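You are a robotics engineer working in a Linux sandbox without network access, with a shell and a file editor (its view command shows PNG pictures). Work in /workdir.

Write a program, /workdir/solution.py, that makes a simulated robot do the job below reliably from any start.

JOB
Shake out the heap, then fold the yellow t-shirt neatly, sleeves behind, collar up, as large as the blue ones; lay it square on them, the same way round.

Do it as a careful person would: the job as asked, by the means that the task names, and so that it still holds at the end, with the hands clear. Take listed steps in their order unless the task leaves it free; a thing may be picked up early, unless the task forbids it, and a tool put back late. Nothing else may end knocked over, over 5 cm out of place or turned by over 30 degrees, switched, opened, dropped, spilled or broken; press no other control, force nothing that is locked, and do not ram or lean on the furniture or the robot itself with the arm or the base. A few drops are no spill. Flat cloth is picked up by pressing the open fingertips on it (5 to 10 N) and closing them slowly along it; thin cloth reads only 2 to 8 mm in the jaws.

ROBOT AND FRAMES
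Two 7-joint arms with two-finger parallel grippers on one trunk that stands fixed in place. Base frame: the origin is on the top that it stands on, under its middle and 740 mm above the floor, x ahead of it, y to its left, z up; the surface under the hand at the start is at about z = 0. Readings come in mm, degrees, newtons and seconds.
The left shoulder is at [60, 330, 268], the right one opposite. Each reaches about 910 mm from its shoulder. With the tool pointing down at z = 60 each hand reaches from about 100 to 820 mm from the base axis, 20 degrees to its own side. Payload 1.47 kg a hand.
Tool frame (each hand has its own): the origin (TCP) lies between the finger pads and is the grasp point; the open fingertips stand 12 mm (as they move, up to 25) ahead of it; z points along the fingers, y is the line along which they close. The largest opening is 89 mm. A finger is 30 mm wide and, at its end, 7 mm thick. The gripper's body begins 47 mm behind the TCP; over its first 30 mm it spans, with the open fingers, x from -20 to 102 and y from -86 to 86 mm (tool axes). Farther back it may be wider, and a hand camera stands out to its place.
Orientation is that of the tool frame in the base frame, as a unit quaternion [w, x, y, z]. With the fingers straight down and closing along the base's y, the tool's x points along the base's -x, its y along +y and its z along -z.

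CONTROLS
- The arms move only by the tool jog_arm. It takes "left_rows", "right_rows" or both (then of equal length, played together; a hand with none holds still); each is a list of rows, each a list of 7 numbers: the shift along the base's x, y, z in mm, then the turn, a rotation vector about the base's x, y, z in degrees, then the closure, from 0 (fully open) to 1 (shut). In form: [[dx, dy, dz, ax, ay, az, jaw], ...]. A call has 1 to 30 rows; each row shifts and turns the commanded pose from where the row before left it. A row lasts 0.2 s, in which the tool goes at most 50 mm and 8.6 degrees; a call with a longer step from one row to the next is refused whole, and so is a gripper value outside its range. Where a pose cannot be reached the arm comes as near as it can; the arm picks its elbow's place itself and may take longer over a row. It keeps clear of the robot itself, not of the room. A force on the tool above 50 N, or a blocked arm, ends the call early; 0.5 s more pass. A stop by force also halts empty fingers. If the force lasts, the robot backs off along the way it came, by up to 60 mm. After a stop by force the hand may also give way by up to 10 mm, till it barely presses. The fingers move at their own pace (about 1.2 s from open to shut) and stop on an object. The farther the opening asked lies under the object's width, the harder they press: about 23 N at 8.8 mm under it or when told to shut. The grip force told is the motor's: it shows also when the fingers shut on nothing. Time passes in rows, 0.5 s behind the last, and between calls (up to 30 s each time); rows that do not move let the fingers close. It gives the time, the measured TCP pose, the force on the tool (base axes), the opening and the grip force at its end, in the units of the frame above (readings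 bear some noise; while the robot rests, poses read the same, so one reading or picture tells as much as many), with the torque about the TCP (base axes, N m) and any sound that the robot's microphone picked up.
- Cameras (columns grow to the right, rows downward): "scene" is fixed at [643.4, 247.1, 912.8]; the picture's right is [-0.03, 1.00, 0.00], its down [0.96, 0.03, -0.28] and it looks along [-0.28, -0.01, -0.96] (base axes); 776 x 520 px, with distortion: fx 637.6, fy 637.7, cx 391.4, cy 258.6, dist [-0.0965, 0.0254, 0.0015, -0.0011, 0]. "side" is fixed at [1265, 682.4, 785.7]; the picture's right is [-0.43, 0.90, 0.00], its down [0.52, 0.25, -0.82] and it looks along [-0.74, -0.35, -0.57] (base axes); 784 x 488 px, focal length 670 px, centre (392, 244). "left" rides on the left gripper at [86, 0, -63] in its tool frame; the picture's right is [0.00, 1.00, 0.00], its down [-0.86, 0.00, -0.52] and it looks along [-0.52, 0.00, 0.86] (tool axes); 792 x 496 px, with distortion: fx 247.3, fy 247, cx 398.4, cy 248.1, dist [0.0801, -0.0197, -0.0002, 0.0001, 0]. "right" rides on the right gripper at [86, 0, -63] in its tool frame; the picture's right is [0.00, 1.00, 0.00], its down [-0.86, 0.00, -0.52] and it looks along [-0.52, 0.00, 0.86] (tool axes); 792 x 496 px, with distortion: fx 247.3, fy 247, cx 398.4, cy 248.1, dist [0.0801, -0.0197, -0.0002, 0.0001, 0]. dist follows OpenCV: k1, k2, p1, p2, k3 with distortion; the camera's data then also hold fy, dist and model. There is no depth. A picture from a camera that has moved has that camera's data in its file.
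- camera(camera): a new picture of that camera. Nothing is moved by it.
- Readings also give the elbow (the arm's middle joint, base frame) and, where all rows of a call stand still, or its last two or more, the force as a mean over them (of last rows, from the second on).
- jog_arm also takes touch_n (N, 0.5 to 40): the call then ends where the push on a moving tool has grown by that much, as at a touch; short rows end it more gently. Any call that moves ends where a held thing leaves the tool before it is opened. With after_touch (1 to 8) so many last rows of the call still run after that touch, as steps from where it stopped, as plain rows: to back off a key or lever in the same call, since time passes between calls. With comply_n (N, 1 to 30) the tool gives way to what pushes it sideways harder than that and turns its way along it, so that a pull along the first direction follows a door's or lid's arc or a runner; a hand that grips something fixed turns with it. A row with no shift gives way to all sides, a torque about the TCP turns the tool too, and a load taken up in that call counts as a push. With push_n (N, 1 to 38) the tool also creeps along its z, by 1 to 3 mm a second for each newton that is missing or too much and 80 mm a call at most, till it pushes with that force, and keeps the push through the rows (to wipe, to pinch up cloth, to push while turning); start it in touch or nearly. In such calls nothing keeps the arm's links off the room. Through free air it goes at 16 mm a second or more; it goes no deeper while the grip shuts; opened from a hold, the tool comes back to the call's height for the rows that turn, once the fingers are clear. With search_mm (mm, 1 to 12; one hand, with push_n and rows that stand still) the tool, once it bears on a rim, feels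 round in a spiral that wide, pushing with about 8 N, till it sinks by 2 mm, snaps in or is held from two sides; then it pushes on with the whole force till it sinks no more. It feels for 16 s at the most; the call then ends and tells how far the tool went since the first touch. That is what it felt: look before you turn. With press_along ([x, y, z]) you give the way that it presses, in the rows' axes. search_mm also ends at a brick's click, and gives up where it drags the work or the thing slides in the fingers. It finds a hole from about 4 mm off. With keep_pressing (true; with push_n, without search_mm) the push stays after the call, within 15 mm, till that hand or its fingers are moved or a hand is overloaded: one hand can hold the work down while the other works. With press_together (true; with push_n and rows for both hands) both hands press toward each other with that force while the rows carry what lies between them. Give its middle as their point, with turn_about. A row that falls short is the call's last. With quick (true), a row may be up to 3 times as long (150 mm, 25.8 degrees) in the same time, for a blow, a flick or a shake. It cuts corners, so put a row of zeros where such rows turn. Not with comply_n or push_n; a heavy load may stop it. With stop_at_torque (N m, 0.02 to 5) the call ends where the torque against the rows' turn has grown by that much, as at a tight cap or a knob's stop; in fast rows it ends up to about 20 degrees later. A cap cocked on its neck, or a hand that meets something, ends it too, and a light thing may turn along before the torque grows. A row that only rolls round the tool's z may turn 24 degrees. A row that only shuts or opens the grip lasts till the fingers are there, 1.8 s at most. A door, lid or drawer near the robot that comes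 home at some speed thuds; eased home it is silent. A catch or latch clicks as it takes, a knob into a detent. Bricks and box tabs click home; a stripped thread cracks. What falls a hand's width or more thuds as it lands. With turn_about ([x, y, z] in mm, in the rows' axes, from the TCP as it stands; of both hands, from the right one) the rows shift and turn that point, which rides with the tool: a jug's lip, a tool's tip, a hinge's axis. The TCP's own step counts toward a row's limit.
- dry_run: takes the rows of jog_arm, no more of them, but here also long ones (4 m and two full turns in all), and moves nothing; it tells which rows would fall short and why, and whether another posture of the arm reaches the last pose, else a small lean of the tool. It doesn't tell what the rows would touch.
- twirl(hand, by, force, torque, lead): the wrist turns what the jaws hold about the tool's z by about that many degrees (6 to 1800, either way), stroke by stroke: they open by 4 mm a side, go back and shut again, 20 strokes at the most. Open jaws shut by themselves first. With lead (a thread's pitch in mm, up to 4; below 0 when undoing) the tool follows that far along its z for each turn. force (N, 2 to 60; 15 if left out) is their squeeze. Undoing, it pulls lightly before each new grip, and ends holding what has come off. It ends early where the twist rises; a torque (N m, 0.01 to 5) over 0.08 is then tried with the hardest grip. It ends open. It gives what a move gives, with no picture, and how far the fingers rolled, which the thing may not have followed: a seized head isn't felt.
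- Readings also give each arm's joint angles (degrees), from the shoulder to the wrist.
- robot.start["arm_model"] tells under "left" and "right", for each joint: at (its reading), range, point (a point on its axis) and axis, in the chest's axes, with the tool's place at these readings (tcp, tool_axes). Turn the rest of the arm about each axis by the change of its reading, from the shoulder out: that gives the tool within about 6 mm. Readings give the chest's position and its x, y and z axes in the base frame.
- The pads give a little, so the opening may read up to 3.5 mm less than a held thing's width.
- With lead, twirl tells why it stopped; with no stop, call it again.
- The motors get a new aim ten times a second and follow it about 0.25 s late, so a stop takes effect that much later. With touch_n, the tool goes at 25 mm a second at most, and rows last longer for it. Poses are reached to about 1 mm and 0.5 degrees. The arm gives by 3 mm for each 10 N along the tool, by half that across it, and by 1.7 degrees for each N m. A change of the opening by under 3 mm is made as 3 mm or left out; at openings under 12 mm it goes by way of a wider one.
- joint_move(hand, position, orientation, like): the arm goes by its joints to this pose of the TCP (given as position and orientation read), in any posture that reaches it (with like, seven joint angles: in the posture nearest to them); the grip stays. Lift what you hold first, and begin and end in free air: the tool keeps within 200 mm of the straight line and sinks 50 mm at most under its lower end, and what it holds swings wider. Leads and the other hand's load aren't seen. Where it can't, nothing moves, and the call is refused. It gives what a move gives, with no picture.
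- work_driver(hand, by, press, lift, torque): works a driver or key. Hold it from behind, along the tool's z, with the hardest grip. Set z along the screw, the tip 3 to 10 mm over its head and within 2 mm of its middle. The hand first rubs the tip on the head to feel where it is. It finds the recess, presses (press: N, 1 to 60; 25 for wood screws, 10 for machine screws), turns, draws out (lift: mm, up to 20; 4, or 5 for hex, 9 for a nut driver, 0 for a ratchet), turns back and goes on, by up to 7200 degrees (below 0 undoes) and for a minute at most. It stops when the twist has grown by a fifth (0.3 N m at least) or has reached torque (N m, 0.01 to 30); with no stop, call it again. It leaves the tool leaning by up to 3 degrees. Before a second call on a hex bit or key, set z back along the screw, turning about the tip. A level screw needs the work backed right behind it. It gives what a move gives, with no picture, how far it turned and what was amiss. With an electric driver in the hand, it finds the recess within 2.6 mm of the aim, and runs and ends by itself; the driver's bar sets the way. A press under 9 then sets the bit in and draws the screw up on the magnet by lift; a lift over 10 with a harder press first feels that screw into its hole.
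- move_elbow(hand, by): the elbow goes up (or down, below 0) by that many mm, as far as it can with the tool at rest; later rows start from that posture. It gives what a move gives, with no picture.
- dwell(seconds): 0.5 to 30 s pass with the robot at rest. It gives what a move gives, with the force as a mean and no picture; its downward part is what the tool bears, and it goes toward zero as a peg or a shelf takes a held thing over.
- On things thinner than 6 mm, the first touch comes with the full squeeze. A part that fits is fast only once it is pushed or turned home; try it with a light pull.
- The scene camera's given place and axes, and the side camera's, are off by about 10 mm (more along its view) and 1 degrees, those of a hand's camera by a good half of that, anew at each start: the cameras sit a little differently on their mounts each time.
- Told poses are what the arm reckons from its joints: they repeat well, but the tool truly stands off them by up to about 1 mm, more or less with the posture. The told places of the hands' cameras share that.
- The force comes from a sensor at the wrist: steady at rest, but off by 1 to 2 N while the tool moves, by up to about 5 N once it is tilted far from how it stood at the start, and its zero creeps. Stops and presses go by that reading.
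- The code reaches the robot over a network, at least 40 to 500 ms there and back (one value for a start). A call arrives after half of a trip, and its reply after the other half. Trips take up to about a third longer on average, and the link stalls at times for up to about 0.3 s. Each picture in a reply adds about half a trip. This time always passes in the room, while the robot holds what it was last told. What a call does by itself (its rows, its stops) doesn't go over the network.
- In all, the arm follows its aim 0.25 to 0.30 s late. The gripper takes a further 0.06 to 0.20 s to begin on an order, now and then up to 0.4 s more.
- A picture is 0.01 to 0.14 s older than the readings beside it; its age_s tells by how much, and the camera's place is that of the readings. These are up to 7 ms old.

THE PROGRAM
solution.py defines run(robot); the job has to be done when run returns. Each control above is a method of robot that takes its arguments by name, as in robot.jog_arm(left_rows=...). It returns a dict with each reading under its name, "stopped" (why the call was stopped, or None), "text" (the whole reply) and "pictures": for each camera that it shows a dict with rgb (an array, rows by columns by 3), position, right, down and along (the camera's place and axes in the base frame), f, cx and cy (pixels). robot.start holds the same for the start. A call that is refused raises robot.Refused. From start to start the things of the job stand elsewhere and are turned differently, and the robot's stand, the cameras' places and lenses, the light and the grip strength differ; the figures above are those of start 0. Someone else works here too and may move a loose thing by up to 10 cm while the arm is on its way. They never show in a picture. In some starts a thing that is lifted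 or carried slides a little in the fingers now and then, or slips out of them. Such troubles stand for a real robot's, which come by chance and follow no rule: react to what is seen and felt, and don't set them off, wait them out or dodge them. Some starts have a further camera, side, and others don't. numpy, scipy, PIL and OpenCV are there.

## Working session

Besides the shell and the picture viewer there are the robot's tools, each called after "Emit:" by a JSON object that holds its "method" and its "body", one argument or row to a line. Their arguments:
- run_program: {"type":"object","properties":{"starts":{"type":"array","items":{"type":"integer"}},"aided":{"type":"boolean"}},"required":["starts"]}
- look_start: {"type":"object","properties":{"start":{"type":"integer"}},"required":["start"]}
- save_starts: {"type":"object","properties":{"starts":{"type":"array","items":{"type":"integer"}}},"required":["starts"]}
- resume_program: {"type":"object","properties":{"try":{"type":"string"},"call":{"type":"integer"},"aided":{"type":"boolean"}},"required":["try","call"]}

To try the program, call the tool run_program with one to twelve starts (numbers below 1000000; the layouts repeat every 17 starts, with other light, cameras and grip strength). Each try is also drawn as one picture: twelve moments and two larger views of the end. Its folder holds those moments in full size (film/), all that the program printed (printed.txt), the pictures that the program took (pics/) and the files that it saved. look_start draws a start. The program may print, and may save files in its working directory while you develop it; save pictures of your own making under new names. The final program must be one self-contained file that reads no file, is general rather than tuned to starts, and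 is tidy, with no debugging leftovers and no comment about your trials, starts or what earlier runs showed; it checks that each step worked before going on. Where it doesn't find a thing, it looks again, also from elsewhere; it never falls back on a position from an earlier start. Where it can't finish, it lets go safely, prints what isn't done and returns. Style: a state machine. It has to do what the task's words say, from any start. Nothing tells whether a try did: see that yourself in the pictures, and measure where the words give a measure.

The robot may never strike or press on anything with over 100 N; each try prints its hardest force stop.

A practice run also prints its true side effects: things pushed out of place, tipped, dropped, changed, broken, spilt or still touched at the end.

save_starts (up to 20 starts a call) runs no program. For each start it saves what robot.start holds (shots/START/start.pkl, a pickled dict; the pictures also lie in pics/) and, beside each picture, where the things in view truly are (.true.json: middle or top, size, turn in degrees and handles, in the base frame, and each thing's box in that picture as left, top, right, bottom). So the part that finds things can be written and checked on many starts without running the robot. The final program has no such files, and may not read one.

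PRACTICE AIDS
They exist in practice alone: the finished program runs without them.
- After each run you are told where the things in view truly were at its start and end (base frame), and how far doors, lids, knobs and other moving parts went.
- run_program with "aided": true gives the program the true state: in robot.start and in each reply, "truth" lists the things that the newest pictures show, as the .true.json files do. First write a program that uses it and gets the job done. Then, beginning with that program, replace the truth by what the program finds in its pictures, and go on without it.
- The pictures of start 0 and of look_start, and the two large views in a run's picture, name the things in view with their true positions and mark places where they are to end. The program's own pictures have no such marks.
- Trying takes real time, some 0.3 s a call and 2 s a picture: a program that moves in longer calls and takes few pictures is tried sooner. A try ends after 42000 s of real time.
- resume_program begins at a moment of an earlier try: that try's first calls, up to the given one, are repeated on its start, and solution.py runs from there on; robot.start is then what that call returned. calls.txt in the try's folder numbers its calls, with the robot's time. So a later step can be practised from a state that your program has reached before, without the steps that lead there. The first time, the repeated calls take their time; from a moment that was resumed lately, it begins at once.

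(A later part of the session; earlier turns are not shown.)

```bash
cd /workdir; export OPENBLAS_NUM_THREADS=1; python - <<'E'
import sys,re; sys.path.insert(0,'/workdir/dev')
from ed import edit
edit('src/b_arm.py',("own + 5, *between]","own - OWN_MARGIN, *between]"),
("ROOMY = 40.0        # a gap that leaves room to spare","ROOMY = 40.0        # a gap that leaves room to spare\nOWN_MARGIN = 12.0   # the controller keeps a hand farther from its own column than it must"),
("np.minimum(least, 22)","np.minimum(least, 25)"))
from lib import *
s=start(3); arms=arms_of(s); P=Planner(arms,Room(*ROOMS[3]))
for t in ([0,-42,0,156,0,66,0],[0,-38,0,152,0,66,0],[0,-34,0,150,0,66,0],[0,-42,0,150,0,66,0]):
    q=np.radians([t]); c=arms['left'].spheres(q); print(t,sphere_gaps(c[:,WRIST:],RADII[WRIST:],c[:,:SHOULDER+1],RADII[:SHOULDER+1]).min().round(),arms['left'].pose(q)[0]-arms['left'].base,arms['left'].plainness(q),(c[0,:,2]+RADII).max())
E
cat /tmp/t1.py; cat dev/spots.py | head -40
```

```text
[0, -42, 0, 156, 0, 66, 0] 145.0 [[263.2  -0.  180.7]] [53.4] 600.3902016760997
[0, -38, 0, 152, 0, 66, 0] 165.0 [[281.3  -0.  191. ]] [67.4] 610.7296439319808
[0, -34, 0, 150, 0, 66, 0] 175.0 [[287.8  -0.  185.6]] [81.3] 615.5763016999654
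[0, -42, 0, 150, 0, 66, 0] 175.0 [[296.5  -0.  226.5]] [53.4] 612.770180275618
import sys; sys.path.insert(0,'/workdir/dev')
from land import *
import hooks
for i in map(int,sys.argv[1:]):
    h=handler(i); c=Carrier(h,SIZE); pile=h.room.pile; x,y,a=PACK[i]; p=Box([x,y,0],a,(208,230)); t=time.time(); out=[]
    try:
        while c.misfit(p)>12 and len(out)<4:
            m=c.plan(drawn(p.corners()),p); g=list(m.course.grips.values())
            out.append('%s%d slant %d strain %.1f to %s turn %d'%('L' if m.lifted else 'D',len(g),wrap(bearing(g[0].outward)-p.angle),m.course.strain,pile.local(m.goal.origin).round(),wrap(m.goal.angle-pile.angle))); p=m.goal
    except NoWay as e: out.append('NOWAY')
    print(i,' | '.join(out),'%.0fs'%(time.time()-t),flush=True)
import sys; sys.path.insert(0,'/workdir/dev')
from lib import *
from mock0 import Kin
PILES={2:(-211,99,50),3:(-262,231,44),4:(-268,172,38),5:(-237,176,20),6:(-201,173,65),7:(-189,150,49),9:(-164,121,61),10:(-172,147,35),12:(-227,122,50),13:(-271,166,27),16:(-295,261,60),15:(-250,-420,45)}
SIZE=np.array([215.,244.])
def true_pile(i):
    k=Kin(i); b=[t for t in k.truth if 'blue' in t['name']]
    if b and i%17 not in(15,): return Box(b[0]['centre'],b[0]['yaw']+90,(210,233),41.)
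    x,y,a=PILES[i%17]; return Box([x,y,0],a,(210,233),41.)
def handler(i):
    k=Kin(i); k.room.pile=true_pile(i); return Handler(Body(k),k.room)
def canvas(h):
    room=h.room; im=np.full((440,440,3),255,'u1'); px=lambda p:np.stack([220-p[...,1]/4.6,240-p[...,0]/4.6],-1).astype('i4')
    c=np.array([(room.end-a)*room.axes[0]+(room.wall-b)*room.axes[1] for a,b in((0,0),(1430,0),(1430,810),(0,810))]); cv2.fillPoly(im,[px(c)],(190,215,225)); cv2.line(im,px(c[0]),px(c[1]),(0,0,0),3)
    for p in h.planner.posts: cv2.circle(im,px(p),int(p[2]/4.6),(60,60,60),-1)
    cv2.fillPoly(im,[px(room.pile.corners())],(200,140,60)); cv2.circle(im,px(room.pile.at([0,100])),4,(90,40,0),-1); return im,px
def describe(c,full=True):
    if not c: return print('  no course')
    print('  COURSE strain %.1f cost %.1f'%(c.strain,c.cost),len(c.stages),'stages')
    for k in range(c.count*full):
        print('    ',k,*['%s %s yaw %4.0f lean %2.0f to %4.0f |'%(h[0],p.round(),bearing(f[:,0]),np.degrees(np.arccos(-f[2,2])),bearing(f[:,2])) for h,(p,f) in c.poses(k).items()])
def sheet(ims,cols=3):
    while len(ims)%cols: ims.append(ims[0]*0)
    cv2.imwrite('/tmp/m.jpg',np.vstack([np.hstack(ims[i:i+cols]) for i in range(0,len(ims),cols)]))
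```

```bash
cd /workdir; export OPENBLAS_NUM_THREADS=1; cat > q/t04.py <<'E'
L=Lab(robot,3,485,-2,39); st=L.check_packet()
p=L.room.pile; L.room.pile=Box(p.at((32,-12)),p.angle+9,p.size,p.height)
st=L.step(State.CARRY); L.room.pile=p
L.go(st,most=5); L.body.look('scene')
E
(python /tmp/t1.py 0 1 8 11 2 3 4 5 6 7 9 10 12 13 16 > /tmp/t1.out 2>&1 &)
```

```text
(no output)
```

Emit:
{"method": "resume_program", "body": {
  "try": "019_start3",
  "call": 256,
  "aided": true
}}

```text
start 3: the program ran to its end; ended at 621 s after 45 calls; force stops 0; side effects: none; picture: runs/023_start3/film.png
truly, at the start (base frame, mm): yellow t-shirt middle [177.0, -116.0, 35.0], its own corners (two of the hem, then the upper outer ends) [[100.0, -139.0, 2.0], [167.0, -93.0, 1.0], [227.0, -203.0, 1.0], [95.0, -68.0, 3.0]], the middle of its top edge [282.0, -132.0, 2.0], 18% lying open
truly, at the end (base frame, mm): yellow t-shirt middle [-259.0, 208.0, 56.0], its own corners (two of the hem, then the upper outer ends) [[-209.0, 323.0, 55.0], [-151.0, 262.0, 58.0], [-247.0, 163.0, 58.0], [-317.0, 213.0, 50.0]], the middle of its top edge [-190.0, 292.0, 46.0], 27% lying open; folded blue t-shirt middle [-262.0, 231.0, 31.0], turned -46.0 degrees; folded blue t-shirt middle [-265.0, 231.0, 10.0], turned -48.0 degrees
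3] want [213.2 240.5] misfit 37 {'size': 0.61, 'sticking out': 0.6, 'corners': 0.38, 'collar': 0.81} own [-252.2  213.7] 50.6 pile [-261.   232.6] 41.0 clock 548
    TRUE {'centre': [-259.0, 208.0, 56.0], 'size': None, 'yaw': None, 'top_z': 78.0, 'neck': [-190.0, 292.0, 46.0], 'corners': [[-252.0, 68.0, 50.0], [-117.0, 239.0, 52.0], [-247.0, 361.0, 54.0], [-402.0, 190.0, 61.0]]} BLUE [-262.0, 231.0, 31.0] 44.0
bringing the folded shirt onto the pile
  TAKE 7 keys strain 0.4 cost 2 l[-272, 327, 54]>[-248, 338, 64] lean 12 r[-371, 214, 57]>[-370, 238, 65] lean 23
  TROUBLE Trouble('there is no free way for the arms')
checking the folded shirt
35 joint_move left  | think 24.3 real 43/626 t 594.5(+25.8)  l[-206, 211, 301] w88.7 f1 r[300, -237, 267] w88.7 f1 dq 3
36 camera left  | think 0.0 real 1/627 t 594.5(+0.0) 
37 camera right  | think 0.0 real 2/629 t 594.5(+0.0) 
38 camera scene  | think 0.0 real 2/631 t 594.5(+0.0) 
  PACKET at [20.  -6.1] turn 8.9 size [211.5 227.5] want [213.2 240.5] misfit 35 {'size': 0.65, 'sticking out': 0.63, 'corners': 0.35, 'collar': 0.81} own [-252.6  213.6] 50.5 pile [-261.3  232.6] 41.6 clock 620
    TRUE {'centre': [-259.0, 208.0, 56.0], 'size': None, 'yaw': None, 'top_z': 78.0, 'neck': [-190.0, 292.0, 46.0], 'corners': [[-252.0, 68.0, 50.0], [-117.0, 239.0, 52.0], [-247.0, 361.0, 54.0], [-402.0, 190.0, 61.0]]} BLUE [-262.0, 231.0, 31.0] 44.0
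bringing the folded shirt onto the pile
  TAKE 7 keys strain 0.4 cost 2 l[-273, 327, 54]>[-250, 339, 64] lean 12 r[-370, 213, 57]>[-370, 236, 65] lean 23
  TROUBLE Trouble('there is no free way for the arms')
checking the folded shirt
39 joint_move left  | think 23.0 real 44/698 t 619.0(+24.5)  l[-206, 211, 301] w88.7 f1 r[300, -237, 267] w88.7 f0 dq 3
40 camera left  | think 0.0 real 2/699 t 619.0(+0.0) 
41 camera right  | think 0.0 real 2/701 t 619.0(+0.0) 
42 camera scene  | think 0.0 real 2/703 t 619.0(+0.0) 
  PACKET at [19.7 -4.7] turn 8.8 size [211.5 228.6] want [213.2 240.5] misfit 35 {'size': 0.6, 'sticking out': 0.6, 'corners': 0.38, 'collar': 0.81} own [-252.1  214. ] 50.3 pile [-261.6  231.9] 41.6 clock 692
    TRUE {'centre': [-259.0, 208.0, 56.0], 'size': None, 'yaw': None, 'top_z': 78.0, 'neck': [-190.0, 292.0, 46.0], 'corners': [[-252.0, 68.0, 50.0], [-117.0, 239.0, 52.0], [-247.0, 361.0, 54.0], [-402.0, 190.0, 61.0]]} BLUE [-262.0, 231.0, 31.0] 44.0
43 camera side  | think 0.8 real 3/707 t 619.0(+0.0) 
44 camera scene  | think 0.0 real 2/709 t 619.0(+0.0) 
END 17:30:29
```

```bash
cd /workdir; cat /tmp/t1.out | tail -60; echo; cat runs/023_start3/printed.txt | cut -c1-220 | tail -60; ls runs/023_start3; wc -l src/*.py
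```

```text
0 L2 slant -45 strain 0.4 to [0. 0.] turn 0 4s
1 L2 slant -45 strain 0.4 to [0. 0.] turn 0 5s
8 L2 slant -45 strain 1.4 to [0. 0.] turn 0 4s
11 L2 slant -45 strain 0.4 to [0. 0.] turn 0 5s
2 L2 slant 45 strain 0.6 to [0. 0.] turn 0 5s
3 L2 slant 45 strain 4.3 to [0. 0.] turn 0 5s
4 L2 slant 45 strain 4.8 to [0. 0.] turn 0 10s
5 L2 slant 45 strain 3.8 to [0. 0.] turn 0 26s
6 L2 slant 45 strain 1.2 to [0. 0.] turn 0 5s
7 L2 slant 45 strain 0.5 to [0. 0.] turn 0 7s
9 L2 slant 45 strain 1.1 to [0. 0.] turn 0 6s
10 L2 slant 45 strain 3.1 to [0. 0.] turn 0 16s
12 L2 slant 45 strain 3.9 to [0. 0.] turn 0 10s
13 L2 slant 45 strain 2.7 to [0. 0.] turn 0 8s
16 L2 slant 45 strain 4.3 to [0. 0.] turn 0 16s

8 camera right  | think 0.1 real 2/86 t 523.5(+0.0) 
9 camera scene  | think 0.0 real 2/88 t 523.5(+0.0) 
10 joint_move right  | think 0.3 real 4/93 t 525.9(+2.4)  l[-206, 211, 301] w88.7 f0 r[439, -43, 278] w88.3 f1 dq 2
11 camera right  | think 0.0 real 2/94 t 525.9(+0.0) 
12 camera left  | think 0.0 real 2/96 t 525.9(+0.0) 
13 camera scene  | think 0.1 real 2/98 t 525.9(+0.0) 
  PACKET at [671.4 405.5] turn -3.2 size [203.3 226.2] want [213.2 240.5] misfit 673 {'size': 0.71, 'sticking out': 0.3, 'corners': 0.23, 'collar': 0.31} own [486.2  -2.1] 38.2 pile [-261.8  233.6] 41.4 clock 87
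    TRUE {'centre': [479.0, -10.0, 15.0], 'size': None, 'yaw': None, 'top_z': 39.0, 'neck': [562.0, 54.0, 6.0], 'corners': [[640.0, -4.0, 7.0], [514.0, 152.0, 12.0], [334.0, -1.0, 13.0], [458.0, -150.0, 6.0]]} BLUE [-262
  TAKE 14 keys strain 0.7 cost 7 l[512, 124, 15]>[-249, 314, 66] lean 17 r[610, 0, 14]>[-146, 228, 70] lean 14
14 joint_move left  | think 6.8 real 20/125 t 535.0(+9.1)  l[17, 195, 158] w88.7 f1 r[439, -44, 278] w88.3 f1 dq 0
15 joint_move left  | think 0.0 real 6/130 t 537.2(+2.2)  l[409, 176, 194] w88.7 f1 r[439, -44, 278] w88.3 f1 dq 0
16 joint_move left  | think 0.0 real 5/136 t 539.2(+2.0)  l[504, 124, 144] w88.7 f0 r[439, -44, 278] w88.3 f1 dq 5
17 joint_move right  | think 0.0 real 7/143 t 541.8(+2.6)  l[504, 124, 143] w88.7 f0 r[693, -169, 202] w88.3 f0 dq 2
18 joint_move right  | think 0.0 real 5/148 t 543.8(+2.0)  l[504, 124, 144] w88.7 f0 r[615, -10, 144] w88.3 f0 dq 1
  DRY every row is in reach
19 camera left  | think 0.0 real 2/151 t 543.8(+0.0) 
  AIM left [-7.5  1.5] 0s
20 camera right  | think 0.6 real 3/155 t 543.8(+0.0) 
  AIM right [ 0. -6.] 0s
21 jog_arm 5  | think 0.4 real 32/187 t 547.6(+3.8)  l[497, 127, 41] w56.0 f0 r[612, -11, 40] w56.4 f0
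22 jog_arm 4 push | think 0.0 real 42/230 t 549.7(+2.1)  l[503, 107, 36] w15.6 f1 r[590, -8, 34] w15.2 f3
  PINCH l w15.6 z12 r w15.2 z10 0s
23 camera left  | think 0.0 real 5/235 t 549.7(+0.0) 
24 jog_arm 26  | think 0.0 real 159/394 t 555.7(+6.0)  l[-394, 156, 286] w6.5 f2 r[-266, 66, 282] w6.5 f3
25 jog_arm 11  | think 0.0 real 85/480 t 558.6(+2.9)  l[-263, 321, 89] w6.5 f1 r[-122, 218, 86] w6.5 f1
26 camera side  | think 0.0 real 6/485 t 558.6(+0.0) 
27 jog_arm 7  | think 0.0 real 50/535 t 560.9(+2.3)  l[-266, 366, 194] w88.7 f0 r[-80, 218, 191] w86.8 f0
checking the folded shirt
28 joint_move left  | think 0.2 real 4/540 t 562.6(+1.7)  l[-280, 256, 295] w88.7 f1 r[-80, 219, 191] w88.7 f1 dq 1
29 joint_move left  | think 0.0 real 4/544 t 564.4(+1.8)  l[-220, 470, 287] w88.7 f1 r[-80, 219, 191] w88.7 f0 dq 2
30 joint_move left  | think 0.0 real 4/548 t 566.1(+1.7)  l[-206, 211, 301] w88.7 f0 r[-80, 219, 191] w88.7 f1 dq 3
31 joint_move right  | think 0.0 real 5/554 t 568.7(+2.6)  l[-206, 211, 301] w88.7 f1 r[300, -238, 268] w88.7 f1 dq 0
32 camera left  | think 0.0 real 2/555 t 568.7(+0.0) 
33 camera right  | think 0.0 real 2/557 t 568.7(+0.0) 
34 camera scene  | think 0.0 real 2/559 t 568.7(+0.0) 
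  PACKET at [20.  -5.8] turn 9.7 size [211.7 228.3] want [213.2 240.5] misfit 37 {'size': 0.61, 'sticking out': 0.6, 'corners': 0.38, 'collar': 0.81} own [-252.2  213.7] 50.6 pile [-261.   232.6] 41.0 clock 548
    TRUE {'centre': [-259.0, 208.0, 56.0], 'size': None, 'yaw': None, 'top_z': 78.0, 'neck': [-190.0, 292.0, 46.0], 'corners': [[-252.0, 68.0, 50.0], [-117.0, 239.0, 52.0], [-247.0, 361.0, 54.0], [-402.0, 190.0, 61.0]]} 
bringing the folded shirt onto the pile
  TAKE 7 keys strain 0.4 cost 2 l[-272, 327, 54]>[-248, 338, 64] lean 12 r[-371, 214, 57]>[-370, 238, 65] lean 23
  TROUBLE Trouble('there is no free way for the arms')
checking the folded shirt
35 joint_move left  | think 24.3 real 43/626 t 594.5(+25.8)  l[-206, 211, 301] w88.7 f1 r[300, -237, 267] w88.7 f1 dq 3
36 camera left  | think 0.0 real 1/627 t 594.5(+0.0) 
37 camera right  | think 0.0 real 2/629 t 594.5(+0.0) 
38 camera scene  | think 0.0 real 2/631 t 594.5(+0.0) 
  PACKET at [20.  -6.1] turn 8.9 size [211.5 227.5] want [213.2 240.5] misfit 35 {'size': 0.65, 'sticking out': 0.63, 'corners': 0.35, 'collar': 0.81} own [-252.6  213.6] 50.5 pile [-261.3  232.6] 41.6 clock 620
    TRUE {'centre': [-259.0, 208.0, 56.0], 'size': None, 'yaw': None, 'top_z': 78.0, 'neck': [-190.0, 292.0, 46.0], 'corners': [[-252.0, 68.0, 50.0], [-117.0, 239.0, 52.0], [-247.0, 361.0, 54.0], [-402.0, 190.0, 61.0]]} 
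bringing the folded shirt onto the pile
  TAKE 7 keys strain 0.4 cost 2 l[-273, 327, 54]>[-250, 339, 64] lean 12 r[-370, 213, 57]>[-370, 236, 65] lean 23
  TROUBLE Trouble('there is no free way for the arms')
checking the folded shirt
39 joint_move left  | think 23.0 real 44/698 t 619.0(+24.5)  l[-206, 211, 301] w88.7 f1 r[300, -237, 267] w88.7 f0 dq 3
40 camera left  | think 0.0 real 2/699 t 619.0(+0.0) 
41 camera right  | think 0.0 real 2/701 t 619.0(+0.0) 
42 camera scene  | think 0.0 real 2/703 t 619.0(+0.0) 
  PACKET at [19.7 -4.7] turn 8.8 size [211.5 228.6] want [213.2 240.5] misfit 35 {'size': 0.6, 'sticking out': 0.6, 'corners': 0.38, 'collar': 0.81} own [-252.1  214. ] 50.3 pile [-261.6  231.9] 41.6 clock 692
    TRUE {'centre': [-259.0, 208.0, 56.0], 'size': None, 'yaw': None, 'top_z': 78.0, 'neck': [-190.0, 292.0, 46.0], 'corners': [[-252.0, 68.0, 50.0], [-117.0, 239.0, 52.0], [-247.0, 361.0, 54.0], [-402.0, 190.0, 61.0]]} 
43 camera side  | think 0.8 real 3/707 t 619.0(+0.0) 
44 camera scene  | think 0.0 real 2/709 t 619.0(+0.0) 
END 17:30:29
c01.jpg
c02.jpg
c03.jpg
c04.jpg
calls.txt
film
film.png
log.pkl
pics
printed.txt
seen.pkl
solution.py
   177 src/a_geom.py
   438 src/b_arm.py
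   157 src/c_body.py
   332 src/d_sight.py
   403 src/e_moves.py
   499 src/f_plans.py
   165 src/g_eyes.py
   121 src/h_holds.py
   226 src/i_job.py
   155 src/z_weights.py
  2673 total
```

```bash
cd /workdir; cat src/a_geom.py src/b_arm.py
```

```text
import base64
import collections
import contextlib
import functools
import itertools
import re
from enum import Enum

import cv2
import numpy as np
from scipy import ndimage as ndi
from scipy.optimize import least_squares
from scipy.spatial.transform import Rotation

HANDS = ("left", "right")
UP = np.array([0.0, 0.0, 1.0])
CORNERS = np.array([(-1, -1), (1, -1), (1, 1), (-1, 1)])


class Trouble(Exception):
    """A step did not work; the state machine looks again and goes on from what it sees."""


class Slip(Trouble):
    """The cloth has left a hand."""


class NoWay(Trouble):
    """The arms cannot do a step where the shirt lies."""


class Unfinished(Exception):
    """The job cannot be finished."""


# ---------------------------------------------------------------- geometry

def other(hand):
    return "left" if hand == "right" else "right"


def by_cost(option):
    return option[0]


def norm(v):
    return np.linalg.norm(v, axis=-1)


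def unit(v):
    v = np.asarray(v, float)
    return v / np.maximum(norm(v), 1e-9)[..., None]


def heading(degrees):
    """The level unit vector at this angle from the base's x."""
    a = np.radians(degrees)
    return np.stack([np.cos(a), np.sin(a), 0 * a], -1)


def bearing(v):
    return np.degrees(np.arctan2(v[..., 1], v[..., 0]))


def wrap(degrees):
    return (degrees + 180) % 360 - 180


def at_height(p, z):
    return np.array([p[0], p[1], z], float)


def spin(rotvec):
    """Rotation matrices of rotation vectors (radians)."""
    rotvec = np.asarray(rotvec, float)
    return Rotation.from_rotvec(rotvec.reshape(-1, 3)).as_matrix().reshape(rotvec.shape + (3,))


def turn_between(a, b):
    """The rotation vectors that take frames a to frames b."""
    m = b @ np.swapaxes(a, -1, -2)
    return Rotation.from_matrix(m.reshape(-1, 3, 3)).as_rotvec().reshape(m.shape[:-1])


def tool_down(yaw, lean=0.0, toward=0.0):
    """Fingers down with the tool's x at this yaw, then leant so that they point toward a bearing."""
    x = heading(yaw)
    frame = np.stack([x, np.cross(-UP, x), 0 * x - UP], -1)
    return spin(np.radians(lean)[..., None] * np.cross(-UP, heading(toward))) @ frame


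def segment_distance(p, a, b):
    a, b = np.asarray(a, float), np.asarray(b, float)
    t = np.clip((p - a) @ (b - a) / max((b - a) @ (b - a), 1e-9), 0, 1)
    return norm(p - a - t[..., None] * (b - a))


class Frame:
    """Level axes of a shirt: up points to its collar, side to the right of that. May stand for many at once."""

    def __init__(self, origin, angle):
        self.origin, self.angle = np.asarray(origin, float) * [1, 1, 0], angle
        self.up, self.side = heading(angle), heading(angle - 90)

    def __getitem__(self, index):
        return Frame(self.origin[index], self.angle[index])

    def at(self, local):
        """The places of points given as (side, up)."""
        local = np.asarray(local, float)
        origin = self.origin if local.ndim == 1 else self.origin[..., None, :]
        return origin + local @ np.stack([self.side, self.up], -2)

    def local(self, points):
        offset = points - self.origin
        return np.stack([(offset * self.side).sum(-1), (offset * self.up).sum(-1)], -1)


class Box(Frame):
    """A folded shirt or a pile of them, with its origin in the middle; the size is width and length."""

    def __init__(self, origin, angle, size, height=0.0):
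        super().__init__(origin, angle)
        self.size, self.height = np.array(size, float), height

    def __getitem__(self, index):
        return Box(self.origin[index], self.angle[index], self.size, self.height)

    def facing(self, angle):
        """The same rectangle, with that one of its four edges up which is nearest to the angle."""
        quarters = round(wrap(angle - self.angle) / 90)
        return Box(self.origin, self.angle + 90 * quarters, np.roll(self.size, quarters), self.height)

    def toward(self, goal, share):
        """Where it is after a share of the arc to the goal, turning evenly about one point."""
        turn, chord = wrap(goal.angle - self.angle), goal.origin - self.origin
        length = norm(chord) * share * np.sinc(share * turn / 360) / np.sinc(turn / 360)
        shift = length[..., None] * heading(bearing(chord) + (share - 1) * turn / 2)
        return Box(self.origin + shift, self.angle + share * turn, self.size)

    def outside(self, points):
        beyond = np.abs(self.local(points)) - self.size / 2
        return norm(np.maximum(beyond, 0)) + np.minimum(beyond.max(-1), 0)

    def corners(self, margin=0.0):
        return self.at(CORNERS * (self.size / 2 + margin))


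class View:
    """A picture with its camera's data."""

    def __init__(self, picture):
        self.rgb = picture["rgb"]
        self.position = np.array(picture["position"], float)
        self.axes = np.array([picture["right"], picture["down"], picture["along"]], float)
        self.lens = np.array([[picture["f"], 0, picture["cx"]],
                              [0, picture.get("fy", picture["f"]), picture["cy"]], [0, 0, 1.0]])
        self.dist = np.array(picture.get("dist", np.zeros(5)), float)

    def pixels(self, local):
        """Pixels of points given in the camera's axes; far outside the picture where not in view."""
        z = np.maximum(local[..., 2], 1e-3)
        x, y = local[..., 0] / z, local[..., 1] / z
        r2 = np.minimum(x * x + y * y, 100)
        (fx, _, cx), (_, fy, cy) = self.lens[:2]
        k1, k2, p1, p2, k3 = self.dist
        gain = 1 + r2 * (k1 + r2 * (k2 + r2 * k3))
        u = fx * (x * gain + 2 * p1 * x * y + p2 * (r2 + 2 * x * x)) + cx
        v = fy * (y * gain + p1 * (r2 + 2 * y * y) + 2 * p2 * x * y) + cy
        ahead = (local[..., 2] > 1) & (r2 < 1.1 * (cx * cx + cy * cy) / fx ** 2 + 0.1)
        return np.where(ahead[..., None], np.stack([u, v], -1), -999).astype(np.float32)

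    def project(self, points):
        return self.pixels((points - self.position) @ self.axes.T)

    def holds(self, pixels):
        return ((pixels > 2) & (pixels < np.array(self.rgb.shape[1::-1]) - 3)).all(-1)


# ---------------------------------------------------------------- the arms and the room

# Spheres round the right arm standing upright: link, place from the shoulder, radius. The left is its mirror image.
LINK_SPHERES = np.array([
    (0, 0, 0, -225, 54), (0, 0, 0, -150, 46), (0, 0, 0, -70, 46), (0, 0, 15, 0, 50),
    (1, 0, 75, 0, 52), (1, 0, 80, 65, 50), (1, 0, 65, 135, 52), (1, 0, 0, 155, 48),
    (2, 10, 0, 225, 48), (2, 52, 15, 293, 48), (2, 52, -30, 293, 48),
    (3, 52, -80, 293, 48), (3, 15, -80, 345, 48), (3, -25, -60, 390, 48), (3, -25, 0, 400, 47),
    (4, -25, 0, 470, 44), (4, -25, -50, 555, 40), (4, -25, -55, 635, 42),
    (5, -25, 0, 635, 45), (5, -101, 0, 625, 48), (5, -101, 0, 700, 46)], float)
# A hand's place is that of its shut fingertips, this far ahead of the TCP.
TIP = 25.0
# Spheres round the gripper and its camera, in tool axes from the fingertips.
TOOL_SPHERES = np.array([(0, 0, -155, 52), (0, 0, -110, 48), (0, 52, -73, 30), (0, -52, -73, 30),
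                         (86, 0, -88, 24), (-45, 0, -115, 25), (0, 0, -35, 22)], float)
RADII = np.r_[LINK_SPHERES[:, 4], TOOL_SPHERES[:, 3]]
SHOULDER, WRIST, GRIPPER = 8, 17, len(LINK_SPHERES)   # where these parts end or begin among the spheres
FLOOR_GRACE = np.r_[[999] * SHOULDER, [12] * (GRIPPER - SHOULDER), 12, 12, 32, 32, 12, 12, 999]
POLE = [((0, 0, 0), (0, 0, 60), 50), ((45, 0, 100), (-100, 0, 100), 32),
        ((-5, 0, 120), (-160, 0, 780), 24), ((-110, -25, 825), (-110, 25, 825), 75)]
STRAIGHT_ELBOW = 26.0
ROOMY = 40.0        # a gap that leaves room to spare
OWN_MARGIN = 12.0   # the controller keeps a hand farther from its own column than it must
TUCKED = np.array([0, -42, 0, 156, 0, 66, 0])     # joint angles with the arm drawn in
TABLE_LENGTH, TABLE_DEPTH = 1446.0, 816.0
SHELF_DEPTH, SHELF_HEIGHT, SHELF_MARGIN, WALL_MARGIN = 300.0, 678.0, 30.0, 20.0


class Arm:
    """Kinematics of one arm, for many postures at once (radians)."""

    def __init__(self, model, chest, mirrored):
        self.at = np.radians(model["at"])
        self.limits = np.radians(model["range"])
        self.points = np.array(model["point"]) + chest
        self.axes = unit(model["axis"])
        self.base = at_height(self.points[0], 0)
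        self.tool = Rotation.from_matrix(np.array(model["tool_axes"]).T).as_matrix()
        self.tip = np.array(model["tcp"]) + chest + TIP * self.tool[:, 2]
        self.cross = np.array([np.cross(np.eye(3), a) for a in self.axes])
        self.cross2 = self.cross @ self.cross
        turns, shifts = self.chain(np.zeros((1, 7)))
        link = LINK_SPHERES[:, 0].astype(int)
        upright = self.points[0] + LINK_SPHERES[:, 1:4] * [1, -1 if mirrored else 1, 1]
        self.link = np.r_[link, np.full(len(TOOL_SPHERES), 6)]
        self.centres = np.r_[np.einsum("sab,sa->sb", turns[0, link], upright - shifts[0, link]),
                             self.tip + TOOL_SPHERES[:, :3] @ self.tool.T]

    def chain(self, q):
        d = (q - self.at)[..., None, None]
        turns = np.eye(3) + np.sin(d) * self.cross + (1 - np.cos(d)) * self.cross2
        shifts = self.points[..., None] - turns @ self.points[..., None]
        for j in range(1, 7):
            shifts[:, j] = shifts[:, j - 1] + turns[:, j - 1] @ shifts[:, j]
            turns[:, j] = turns[:, j - 1] @ turns[:, j]
        return turns, shifts[..., 0]

    def pose(self, q):
        turns, shifts = self.chain(q)
        return turns[:, 6] @ self.tip + shifts[:, 6], turns[:, 6] @ self.tool

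    def spheres(self, q):
        turns, shifts = self.chain(q)
        return np.einsum("nsab,sb->nsa", turns[:, self.link], self.centres) + shifts[:, self.link]

    def plainness(self, q):
        """Above 0 where a joint move can be trusted to end in the posture: the wrist is well ahead of the first axis."""
        wrist = self.spheres(q)[:, WRIST + 1] - self.base
        return np.minimum(200 * (q[:, 1] + 1), (wrist * heading(np.degrees(q[:, 0] * self.axes[0, 2]))).sum(1) - 110)

    def plain(self, q):
        return self.plainness(q) > 0

    def follow(self, q, position, frame, steps):
        """Go toward tool poses with the least joint motion, as the arm's controller does. Also gives the miss."""
        for _ in range(steps):
            turns, shifts = self.chain(q)
            tip = turns[:, 6] @ self.tip + shifts[:, 6]
            axes = (turns @ self.axes[..., None])[..., 0]
            levers = tip[:, None] - (turns @ self.points[..., None])[..., 0] - shifts
            jacobian = np.concatenate([np.cross(axes, levers), 200 * axes], 2)
            m = frame @ np.swapaxes(turns[:, 6] @ self.tool, 1, 2)
            twist = np.stack([m[:, 2, 1] - m[:, 1, 2], m[:, 0, 2] - m[:, 2, 0], m[:, 1, 0] - m[:, 0, 1]], 1) / 2
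            angle = np.arctan2(norm(twist), (np.einsum("nii->n", m) - 1) / 2)
            error = np.c_[position - tip, 200 * unit(twist) * angle[:, None]]
            gram = np.swapaxes(jacobian, 1, 2) @ jacobian + 30 * np.eye(6)
            dq = (jacobian @ np.linalg.solve(gram, error[..., None]))[..., 0]
            dq *= np.minimum(1, 0.5 / np.maximum(np.abs(dq).max(1), 1e-9))[:, None]
            q = np.clip(q + dq, self.limits[:, 0], self.limits[:, 1])
        return q, norm(error)

    def postures(self, position, frame, swivel):
        """An elbow-up posture for each tool pose, with the elbow swung out by about so much. Also gives the miss."""
        wrist = position - 272 * frame[:, :, 2] - self.points[0]
        around = np.arctan2(wrist[:, 1], wrist[:, 0])
        reach = np.clip(norm(wrist) - 50, 120, 620)
        hand = self.axes[0, 2]
        q = np.zeros((len(position), 7))
        q[:, 2] = swivel
        q[:, 0] = hand * around - 0.7 * q[:, 2]
        q[:, 3] = 0.4 + np.arccos((reach ** 2 - 298 ** 2 - 351 ** 2) / (2 * 298 * 351))
        q[:, 1] = np.arctan2(norm(wrist[:, :2]), wrist[:, 2]) - 0.5 * q[:, 3]
        q[:, 5] = np.pi - q[:, 1] - q[:, 3]
        twist = turn_between(self.pose(q)[1], frame)
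        q[:, 6] = -hand * twist[:, 2]
        return self.follow(np.clip(q, self.limits[:, 0], self.limits[:, 1]), position, frame, 14)


class Room:
    """The table, with a wall and shelves along one side, a wall at one end and a fan off the other."""

    def __init__(self, angle, end, wall):
        self.pile = None
        self.place(angle, end, wall)

    def place(self, angle, end, wall):
        self.axes = np.array([heading(angle), heading(angle + 90), UP])   # to the free end, to the wall, up
        self.end, self.wall = end, wall
        self.table = Box([end - TABLE_LENGTH / 2, wall - TABLE_DEPTH / 2, 0] @ self.axes, angle, (TABLE_DEPTH, TABLE_LENGTH))

    def on_table(self, points):
        """How far inside the table's outline the points lie."""
        u, v = points @ self.axes[0] - self.end, points @ self.axes[1] - self.wall
        return np.minimum(np.minimum(-u, u + TABLE_LENGTH), np.minimum(-v, v + TABLE_DEPTH))

    def from_walls(self, points):
        return np.minimum(self.wall - points @ self.axes[1], points @ self.axes[0] - self.end + TABLE_LENGTH)

    def ground(self, points):
        """The height at which cloth would lie at these points: it drapes down from the pile."""
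        if self.pile is None:
            return 0 * points[..., 0]
        return self.pile.height * np.clip(0.85 - self.pile.outside(points) / 50, 0, 1)

    def gaps(self, centres):
        """The gap between each sphere of an arm and the nearest fixed thing."""
        u, v, z = np.moveaxis(centres @ self.axes.T - [self.end, self.wall, 0], -1, 0)
        beside, below = np.maximum(-SHELF_DEPTH - v, 0), np.maximum(SHELF_HEIGHT - z, 0)
        shelf = np.sqrt(beside ** 2 + below ** 2 + np.maximum(u - 10, 0) ** 2)
        along = np.maximum(np.minimum(np.abs(u + 215), np.abs(u + TABLE_LENGTH - 215)) - 25, 0)
        bracket = np.sqrt(along ** 2 + np.maximum(-255 - v, 0) ** 2 + np.maximum(SHELF_HEIGHT - 25 - z, 0) ** 2)
        fan = np.sqrt((u - 470) ** 2 + (v + 420) ** 2 + (z - 250) ** 2) - 260
        gap = np.minimum.reduce([shelf - SHELF_MARGIN, bracket - SHELF_MARGIN / 2, fan, self.from_walls(centres) - WALL_MARGIN])
        for a, b, radius in POLE:
            gap = np.minimum(gap, segment_distance(centres, a, b) - radius)
        floor = np.hypot(z - self.ground(centres), np.minimum(self.on_table(centres), 0))
        return np.minimum(gap, floor + FLOOR_GRACE) - RADII


def sphere_gaps(a, a_radii, b, b_radii):
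    """For each sphere of a, the gap to the nearest of b."""
    squares = (a * a).sum(-1)[..., None] + (b * b).sum(-1)[..., None, :] - 2 * a @ np.swapaxes(b, -1, -2)
    return (np.sqrt(np.maximum(squares, 0)) - b_radii).min(-1) - a_radii


def winding(centres):
    """How far an arm with these spheres is wound round the pole."""
    x, y, z = np.moveaxis(centres, -1, 0)
    return np.unwrap(np.arctan2(y, x + 0.235 * np.maximum(z - 100, 0)))[..., -1]


def sag(frame, opening):
< truncated lines 342-372 >
...GIN, *between], -1)

    def clearance(self, hand, q, others=None):
        return self.gaps(self.arms[hand].spheres(q), others).min(-1)

    def faults(self, hand, q, miss, gaps):
        """What is amiss in each posture: 0 where there is room to spare, over 3 where it will not do."""
        limits = self.arms[hand].limits
        spare = np.degrees(np.minimum(q - limits[:, 0], limits[:, 1] - q))
        spare[..., 3] = np.minimum(spare[..., 3], (np.degrees(q[..., 3]) - STRAIGHT_ELBOW) / 2)
        return np.maximum(np.concatenate([(ROOMY - gaps) / 9, (10 - spare) / 2.5, miss[..., None] / 3 - 1], -1), 0)

    def strain(self, hand, q, miss, others=None):
        """Under 1 for a posture with room to spare, over 10 for one that will not do."""
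        return self.faults(hand, q, miss, self.gaps(self.arms[hand].spheres(q), others)).max(-1) ** 2

    def tucked(self, hand):
        """A posture with the arm drawn in and turned to where it has room."""
        q = np.radians(TUCKED + self.rng.normal(size=(12, 7)) * [50, 5, 5, 4, 5, 10, 30])
        return q[(self.clearance(hand, q, self.columns[other(hand)]) + 99 * self.arms[hand].plain(q)).argmax()]

    def route(self, hand, start, goal, others, floor):
        """Postures that lead from start to goal by straight joint moves, the hand staying above floor.
        Among the postures tried on the way are some with the arm tucked in, to turn past the pole."""
        arm = self.arms[hand]
        ends = np.array([start, goal])
        at_ends = self.clearance(hand, ends, others)
        floor = min(floor, arm.pose(ends)[0][:, 2].min() - 15)

        def roomy(q):
            """Only near a tight start or goal may the arm be as tight as there."""
            least = (at_ends - 3 + 25 * np.abs(q[:, None] - ends).max(2)).min(1)
            return self.clearance(hand, q, others) > np.minimum(least, 25)

        def free(a, b):
            q = (a[:, None] + np.linspace(0, 1, 22)[:, None] * (b - a)[:, None]).reshape(-1, 7)
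            ok = roomy(q) & (arm.pose(q)[0][:, 2] > floor)
            return ok.reshape(len(a), -1).all(1)

        if free(ends[:1], ends[1:])[0]:
            return [goal]
        trees = [[[start]], [[goal]]]
        for attempt in range(14):
            mix = self.rng.uniform(-0.1, 1.1, size=(150, 7))
            via = start + mix * (goal - start) + self.rng.normal(size=(150, 7)) * (0.2 + 0.06 * attempt)
            if attempt:
                via[:60, 1:6] = np.radians(TUCKED[1:6] + self.rng.normal(size=(60, 5)) * [12, 12, 9, 15, 20])
                via[:30, 0] = ends[np.arange(30) % 2, 0] + 0.15 * self.rng.normal(size=30)
            via = np.clip(via, arm.limits[:, 0] + 0.1, arm.limits[:, 1] - 0.1)
            via = via[roomy(via) & arm.plain(via)]
            if not len(via):
                continue
            links = []
            for tree in trees:
                tips = np.array([branch[-1] for branch in tree])
                nearest = np.abs(via[:, None] - tips).max(2).argmin(1)
                links.append((nearest, free(tips[nearest], via)))
            both = np.flatnonzero(links[0][1] & links[1][1])
            if len(both):
                paths = [trees[0][links[0][0][i]] + [via[i]] + trees[1][links[1][0][i]][::-1] for i in both]
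                path = min(paths, key=lambda path: np.abs(np.diff(path, axis=0)).max(1).sum())
                short = [start]
                while len(path) > 1:
                    reached = free(np.tile(path[0], (len(path) - 1, 1)), np.array(path[1:]))
                    path = path[1 + max(np.flatnonzero(reached), default=0):]
                    short.append(path[0])
                return short[1:]
            for tree, (nearest, ok) in zip(trees, links):
                tree += [tree[nearest[i]] + [via[i]] for i in np.flatnonzero(ok)[:25]]
        return None


class Key:
    """A key point of a hand's path. The tool points down at a yaw and leans along a level vector, in degrees.
    The planner may add as much turn about the tool's x (roll), y (pitch) and z (swing) as given, and may shift
    the hands together along x, y and z and turn them about their middle by as much as they may roam.
    A key that leaves no turn open gets what the key before it gets."""

    def __init__(self, position, yaw, loose=(0, 0, 0), lean=0 * UP, roam=(0, 0, 0, 0)):
        self.position, self.yaw = np.array(position, float), float(yaw)
        self.loose, self.lean, self.roam = loose, lean, roam

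    def frame(self):
        return tool_down(self.yaw, norm(self.lean), bearing(self.lean))


def between_keys(places, frames, stages):
    """Poses part of the way from key to key: stage 2.5 is midway between keys 2 and 3."""
    key = np.minimum(np.asarray(stages).astype(int), places.shape[-2] - 2)
    share = (stages - key)[..., None]
    turn = turn_between(frames[..., key, :, :], frames[..., key + 1, :, :])
    return ((1 - share) * places[..., key, :] + share * places[..., key + 1, :], spin(share * turn) @ frames[..., key, :, :])


class Course:
    """The way of one hand or both along their keys. What the keys leave open is settled by numbers from -1 to 1:
    for each hand the swivel of its elbow at the start and its turns at each key, then the roaming at each key."""

    def __init__(self, planner, keys):
        self.planner, self.hands = planner, list(keys)
        self.places, self.yaws, self.loose, self.wanted = (
            {hand: np.array([part(key) for key in keys[hand]], float) for hand in keys}
            for part in (lambda key: key.position, lambda key: key.yaw, lambda key: key.loose, Key.frame))
        self.roam = np.array([key.roam for key in keys[self.hands[0]]], float)
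        self.count = count = len(self.roam)
        self.leads = np.maximum.accumulate(np.arange(count) * self.loose[self.hands[0]].any(1))
        self.play = np.concatenate([np.r_[1, self.loose[hand].ravel()] for hand in keys] + [self.roam.ravel()])
        self.owners = np.r_[np.tile(np.r_[0, np.repeat(range(count), 3)], len(keys)), np.repeat(range(count), 4)]
        index = np.arange(len(self.play))
        self.numbers = {hand: np.r_[index[k * (1 + 3 * count):][:1 + 3 * count], index[-4 * count:]] for k, hand in enumerate(keys)}
        legs = np.max([np.maximum(norm(np.diff(self.places[hand], axis=0)) / 70, np.abs(np.diff(self.yaws[hand])) / 20)
                       for hand in keys], 0)
        self.stages = np.r_[0, np.concatenate([key + np.linspace(0, 1, int(leg) + 2)[1:] for key, leg in enumerate(legs)])]
        self.begun = None       # the arms' postures at the first of the stages, once they are on their way
        self.grips = self.settled = self.postures = self.strain = self.cost = None

    def key_poses(self, hand, numbers):
        turns = (numbers[:, 1:1 + 3 * self.count].reshape(-1, self.count, 3) * self.loose[hand])[:, self.leads]
        roams = (numbers[:, -4 * self.count:].reshape(-1, self.count, 4) * self.roam)[:, self.leads]
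        axes = np.radians(turns[..., None, :]) * tool_down(self.yaws[hand])
        both = spin(np.radians(roams[..., 3:]) * UP)
        frames = both @ spin(axes[..., 2]) @ spin(axes[..., 0] + axes[..., 1]) @ self.wanted[hand]
        middle = np.mean(list(self.places.values()), 0)
        places = middle + roams[..., :3] + (both @ (self.places[hand] - middle)[..., None])[..., 0]
        return places + sag(frames, 0.0)[..., None] * UP, frames

    def poses(self, stage):
        """Each hand's place and frame at a key, or part of the way on to the next."""
        keys = {hand: self.key_poses(hand, self.settled[None, self.numbers[hand]]) for hand in self.hands}
        return {hand: between_keys(places[0], frames[0], np.float64(stage)) for hand, (places, frames) in keys.items()}

    def widen(self, change, first=0):
        """Move the hands' keys from the first on apart by so much."""
        line = unit((self.places["left"] - self.places["right"]) * [1, 1, 0])
        line[:first] = 0
        self.places = {hand: self.places[hand] + side * change / 2 * line for hand, side in zip(HANDS, (1, -1))}

    def correct(self, shifts, keys):
        """Shift so many of each hand's keys. The later ones only follow the change of the span."""
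        if len(shifts) == 2:
            self.widen((shifts["left"] - shifts["right"]) @ unit(self.places["left"][1] - self.places["right"][1]), keys)
        for hand, shift in shifts.items():
            self.places[hand][:keys] += shift

    def track(self, hand, numbers):
        """One arm's postures, spheres and faults at all stages, and what else is not to its liking."""
        planner, arm = self.planner, self.planner.arms[hand]
        places, frames = self.key_poses(hand, numbers)
        if self.begun:
            q, miss = np.tile(self.begun[hand], (len(numbers), 1)), np.zeros(len(numbers))
            places[:, int(self.stages[0])], frames[:, int(self.stages[0])] = arm.pose(q)
        else:
            q, miss = arm.postures(places[:, 0], frames[:, 0], 1.3 * numbers[:, 0])
            miss = np.maximum(miss, 13 - 0.4 * arm.plainness(q))
        places, frames = between_keys(places, frames, self.stages)
        steps = [(q, miss)]
        for stage in range(1, len(self.stages)):
            steps.append(arm.follow(steps[-1][0], places[:, stage], frames[:, stage], 3))
        q, miss = (np.stack(part, 1) for part in zip(*steps))
        centres = arm.spheres(q.reshape(-1, 7)).reshape(*miss.shape, -1, 3)
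        miss[:, 1:] += 40 * np.maximum.accumulate(np.abs(np.diff(winding(centres))) > np.pi, 1)
        gaps = planner.gaps(centres, planner.columns[other(hand)] if len(self.hands) == 1 else None)
        angles = np.degrees(q)
        # The controller is hard to foretell with the elbow shut or swung far out, or with the wrist straight.
        unsure = np.maximum(np.c_[angles[..., 3] - 145, np.abs(angles[..., 2]) - 75, 25 - np.abs(angles[..., 5])], 0) / 20
        dislikes = np.c_[unsure, 0.8 * np.diff(q, axis=1).reshape(len(q), -1), 0.5 * numbers]
        return q, centres, planner.faults(hand, q, miss, gaps).reshape(len(q), -1), dislikes

    def judge(self, settings):
        """For many settings of the numbers: the residuals of each arm and of the pair, the strain and the postures."""
        faults, dislikes, postures, centres = {}, {}, {}, {}
        for hand in self.hands:
            numbers, back = np.unique(settings[:, self.numbers[hand]], axis=0, return_inverse=True)
            postures[hand], centres[hand], faults[hand], dislikes[hand] = (part[back.ravel()] for part in self.track(hand, numbers))
        if len(self.hands) == 2:
            left, right = centres["left"], centres["right"]
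            cloth = left[..., -1:, :2] + np.linspace(0, 1, 6)[:, None] * (right - left)[..., -1:, :2]
            gaps = np.concatenate([sphere_gaps(left, RADII, right, RADII),
                                   sphere_gaps(cloth, -20, self.planner.posts[:, :2], self.planner.posts[:, 2])], -1)
            faults["pair"] = np.maximum(ROOMY - gaps, 0).reshape(len(gaps), -1) / 9
        residuals = {part: np.c_[0.6 * amiss ** 1.5, dislikes.get(part, amiss[:, :0])] for part, amiss in faults.items()}
        return residuals, np.max([amiss.max(1) for amiss in faults.values()], 0) ** 2, postures

    def choose(self, settings):
        """Keep the best of these settings."""
        residuals, strains, postures = self.judge(settings)
        costs = sum((part ** 2).sum(1) for part in residuals.values())
        best = costs.argmin()
        self.settled, self.strain, self.cost = settings[best], strains[best], costs[best]
        self.postures = {hand: postures[hand][best] for hand in self.hands}

    def draft(self, count=64):
        """Settle the numbers roughly: draw some round an easy lean, and pair the best of each hand.
        Those of earlier courses are tried too."""
        rng, settings = self.planner.rng, np.zeros((count, len(self.play)))
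        for hand in self.hands:
            away, loose = self.places[hand] - self.planner.arms[hand].base, np.maximum(self.loose[hand], 1)
            easy = np.einsum("kab,ka->kb", tool_down(self.yaws[hand]), easy_lean(away)[:, None] * heading(bearing(away) - 90))
            drift = (0.85 * rng.normal(size=(count, 1, 3)) + 0.35 * rng.normal(size=(count, self.count, 3))) * np.linspace(0, 1.5, count)[:, None, None]
            turns = np.clip(easy / loose, -1, 1) + 0.5 * drift * np.minimum(loose, 50) / loose
            settings[:, self.numbers[hand][:1 + turns[0].size]] = np.c_[0.45 * rng.normal(size=count), turns.reshape(count, -1)]
        settings = np.clip(settings, -1, 1) * (self.play > 0)
        residuals, pairs = self.judge(settings)[0], np.zeros((7 ** len(self.hands), len(self.play)))
        for hand, ranks in zip(self.hands, np.indices([7] * len(self.hands))):
            best = np.argsort((residuals[hand] ** 2).sum(1))[ranks.ravel()]
            pairs[:, self.numbers[hand]] = settings[best][:, self.numbers[hand]]
        self.choose(np.array([*pairs, *self.planner.known[len(self.play)][-12:]]) * (self.play > 0))
        return self

    def polish(self, rounds=14):
        """Improve the numbers by damped least squares."""
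        nudges = 0.02 * np.eye(len(self.play))[self.play > 0]
        for done in range(rounds):
            cost, now = self.cost, self.settled
            residuals = np.concatenate(list(self.judge(np.r_[[now], now + nudges])[0].values()), 1)
            slopes = residuals[1:] - residuals[0]
            pull = -slopes @ residuals[0]
            free = np.sign(pull) * now[self.play > 0] < 1
            gram = slopes[free] @ slopes[free].T
            steps = [np.linalg.solve(gram + damping * np.eye(len(gram)), pull[free]) @ nudges[free]
                     for damping in 2e-5 * max(cost, 10) * 4.0 ** np.arange(-1, 6)]
            self.choose(np.clip(now + np.r_[[0 * now], steps], -1, 1))
            if self.cost > cost - max(0.04 * cost, 0.4) or (self.strain > 14 and self.cost * (self.cost / cost) ** (rounds - done) > 600):
                break
        return self

    def prove(self):
        """Tells whether the course also holds between its stages."""
        self.stages = np.interp(np.arange(2 * len(self.stages) - 1) / 2, np.arange(len(self.stages)), self.stages)
        planned, cost = self.strain, self.cost
        self.choose(self.settled[None])
        if self.strain > max(planned + 1.5, 5):
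            self.polish(4)
        self.cost = cost + 2 * (self.strain - planned)
        return self.strain < 10

    def go_on(self, key, postures):
        """Reckon the rest of the way anew from the arms' true postures at a key. Tells whether it can be done."""
        self.begun, self.stages, self.play = postures, self.stages[self.stages >= key], self.play * (self.owners > key)
        planned = self.strain
        self.choose(self.settled[None])
        if self.strain > max(planned + 1.5, 5):
            self.polish(5)
        return self.strain < 14
```

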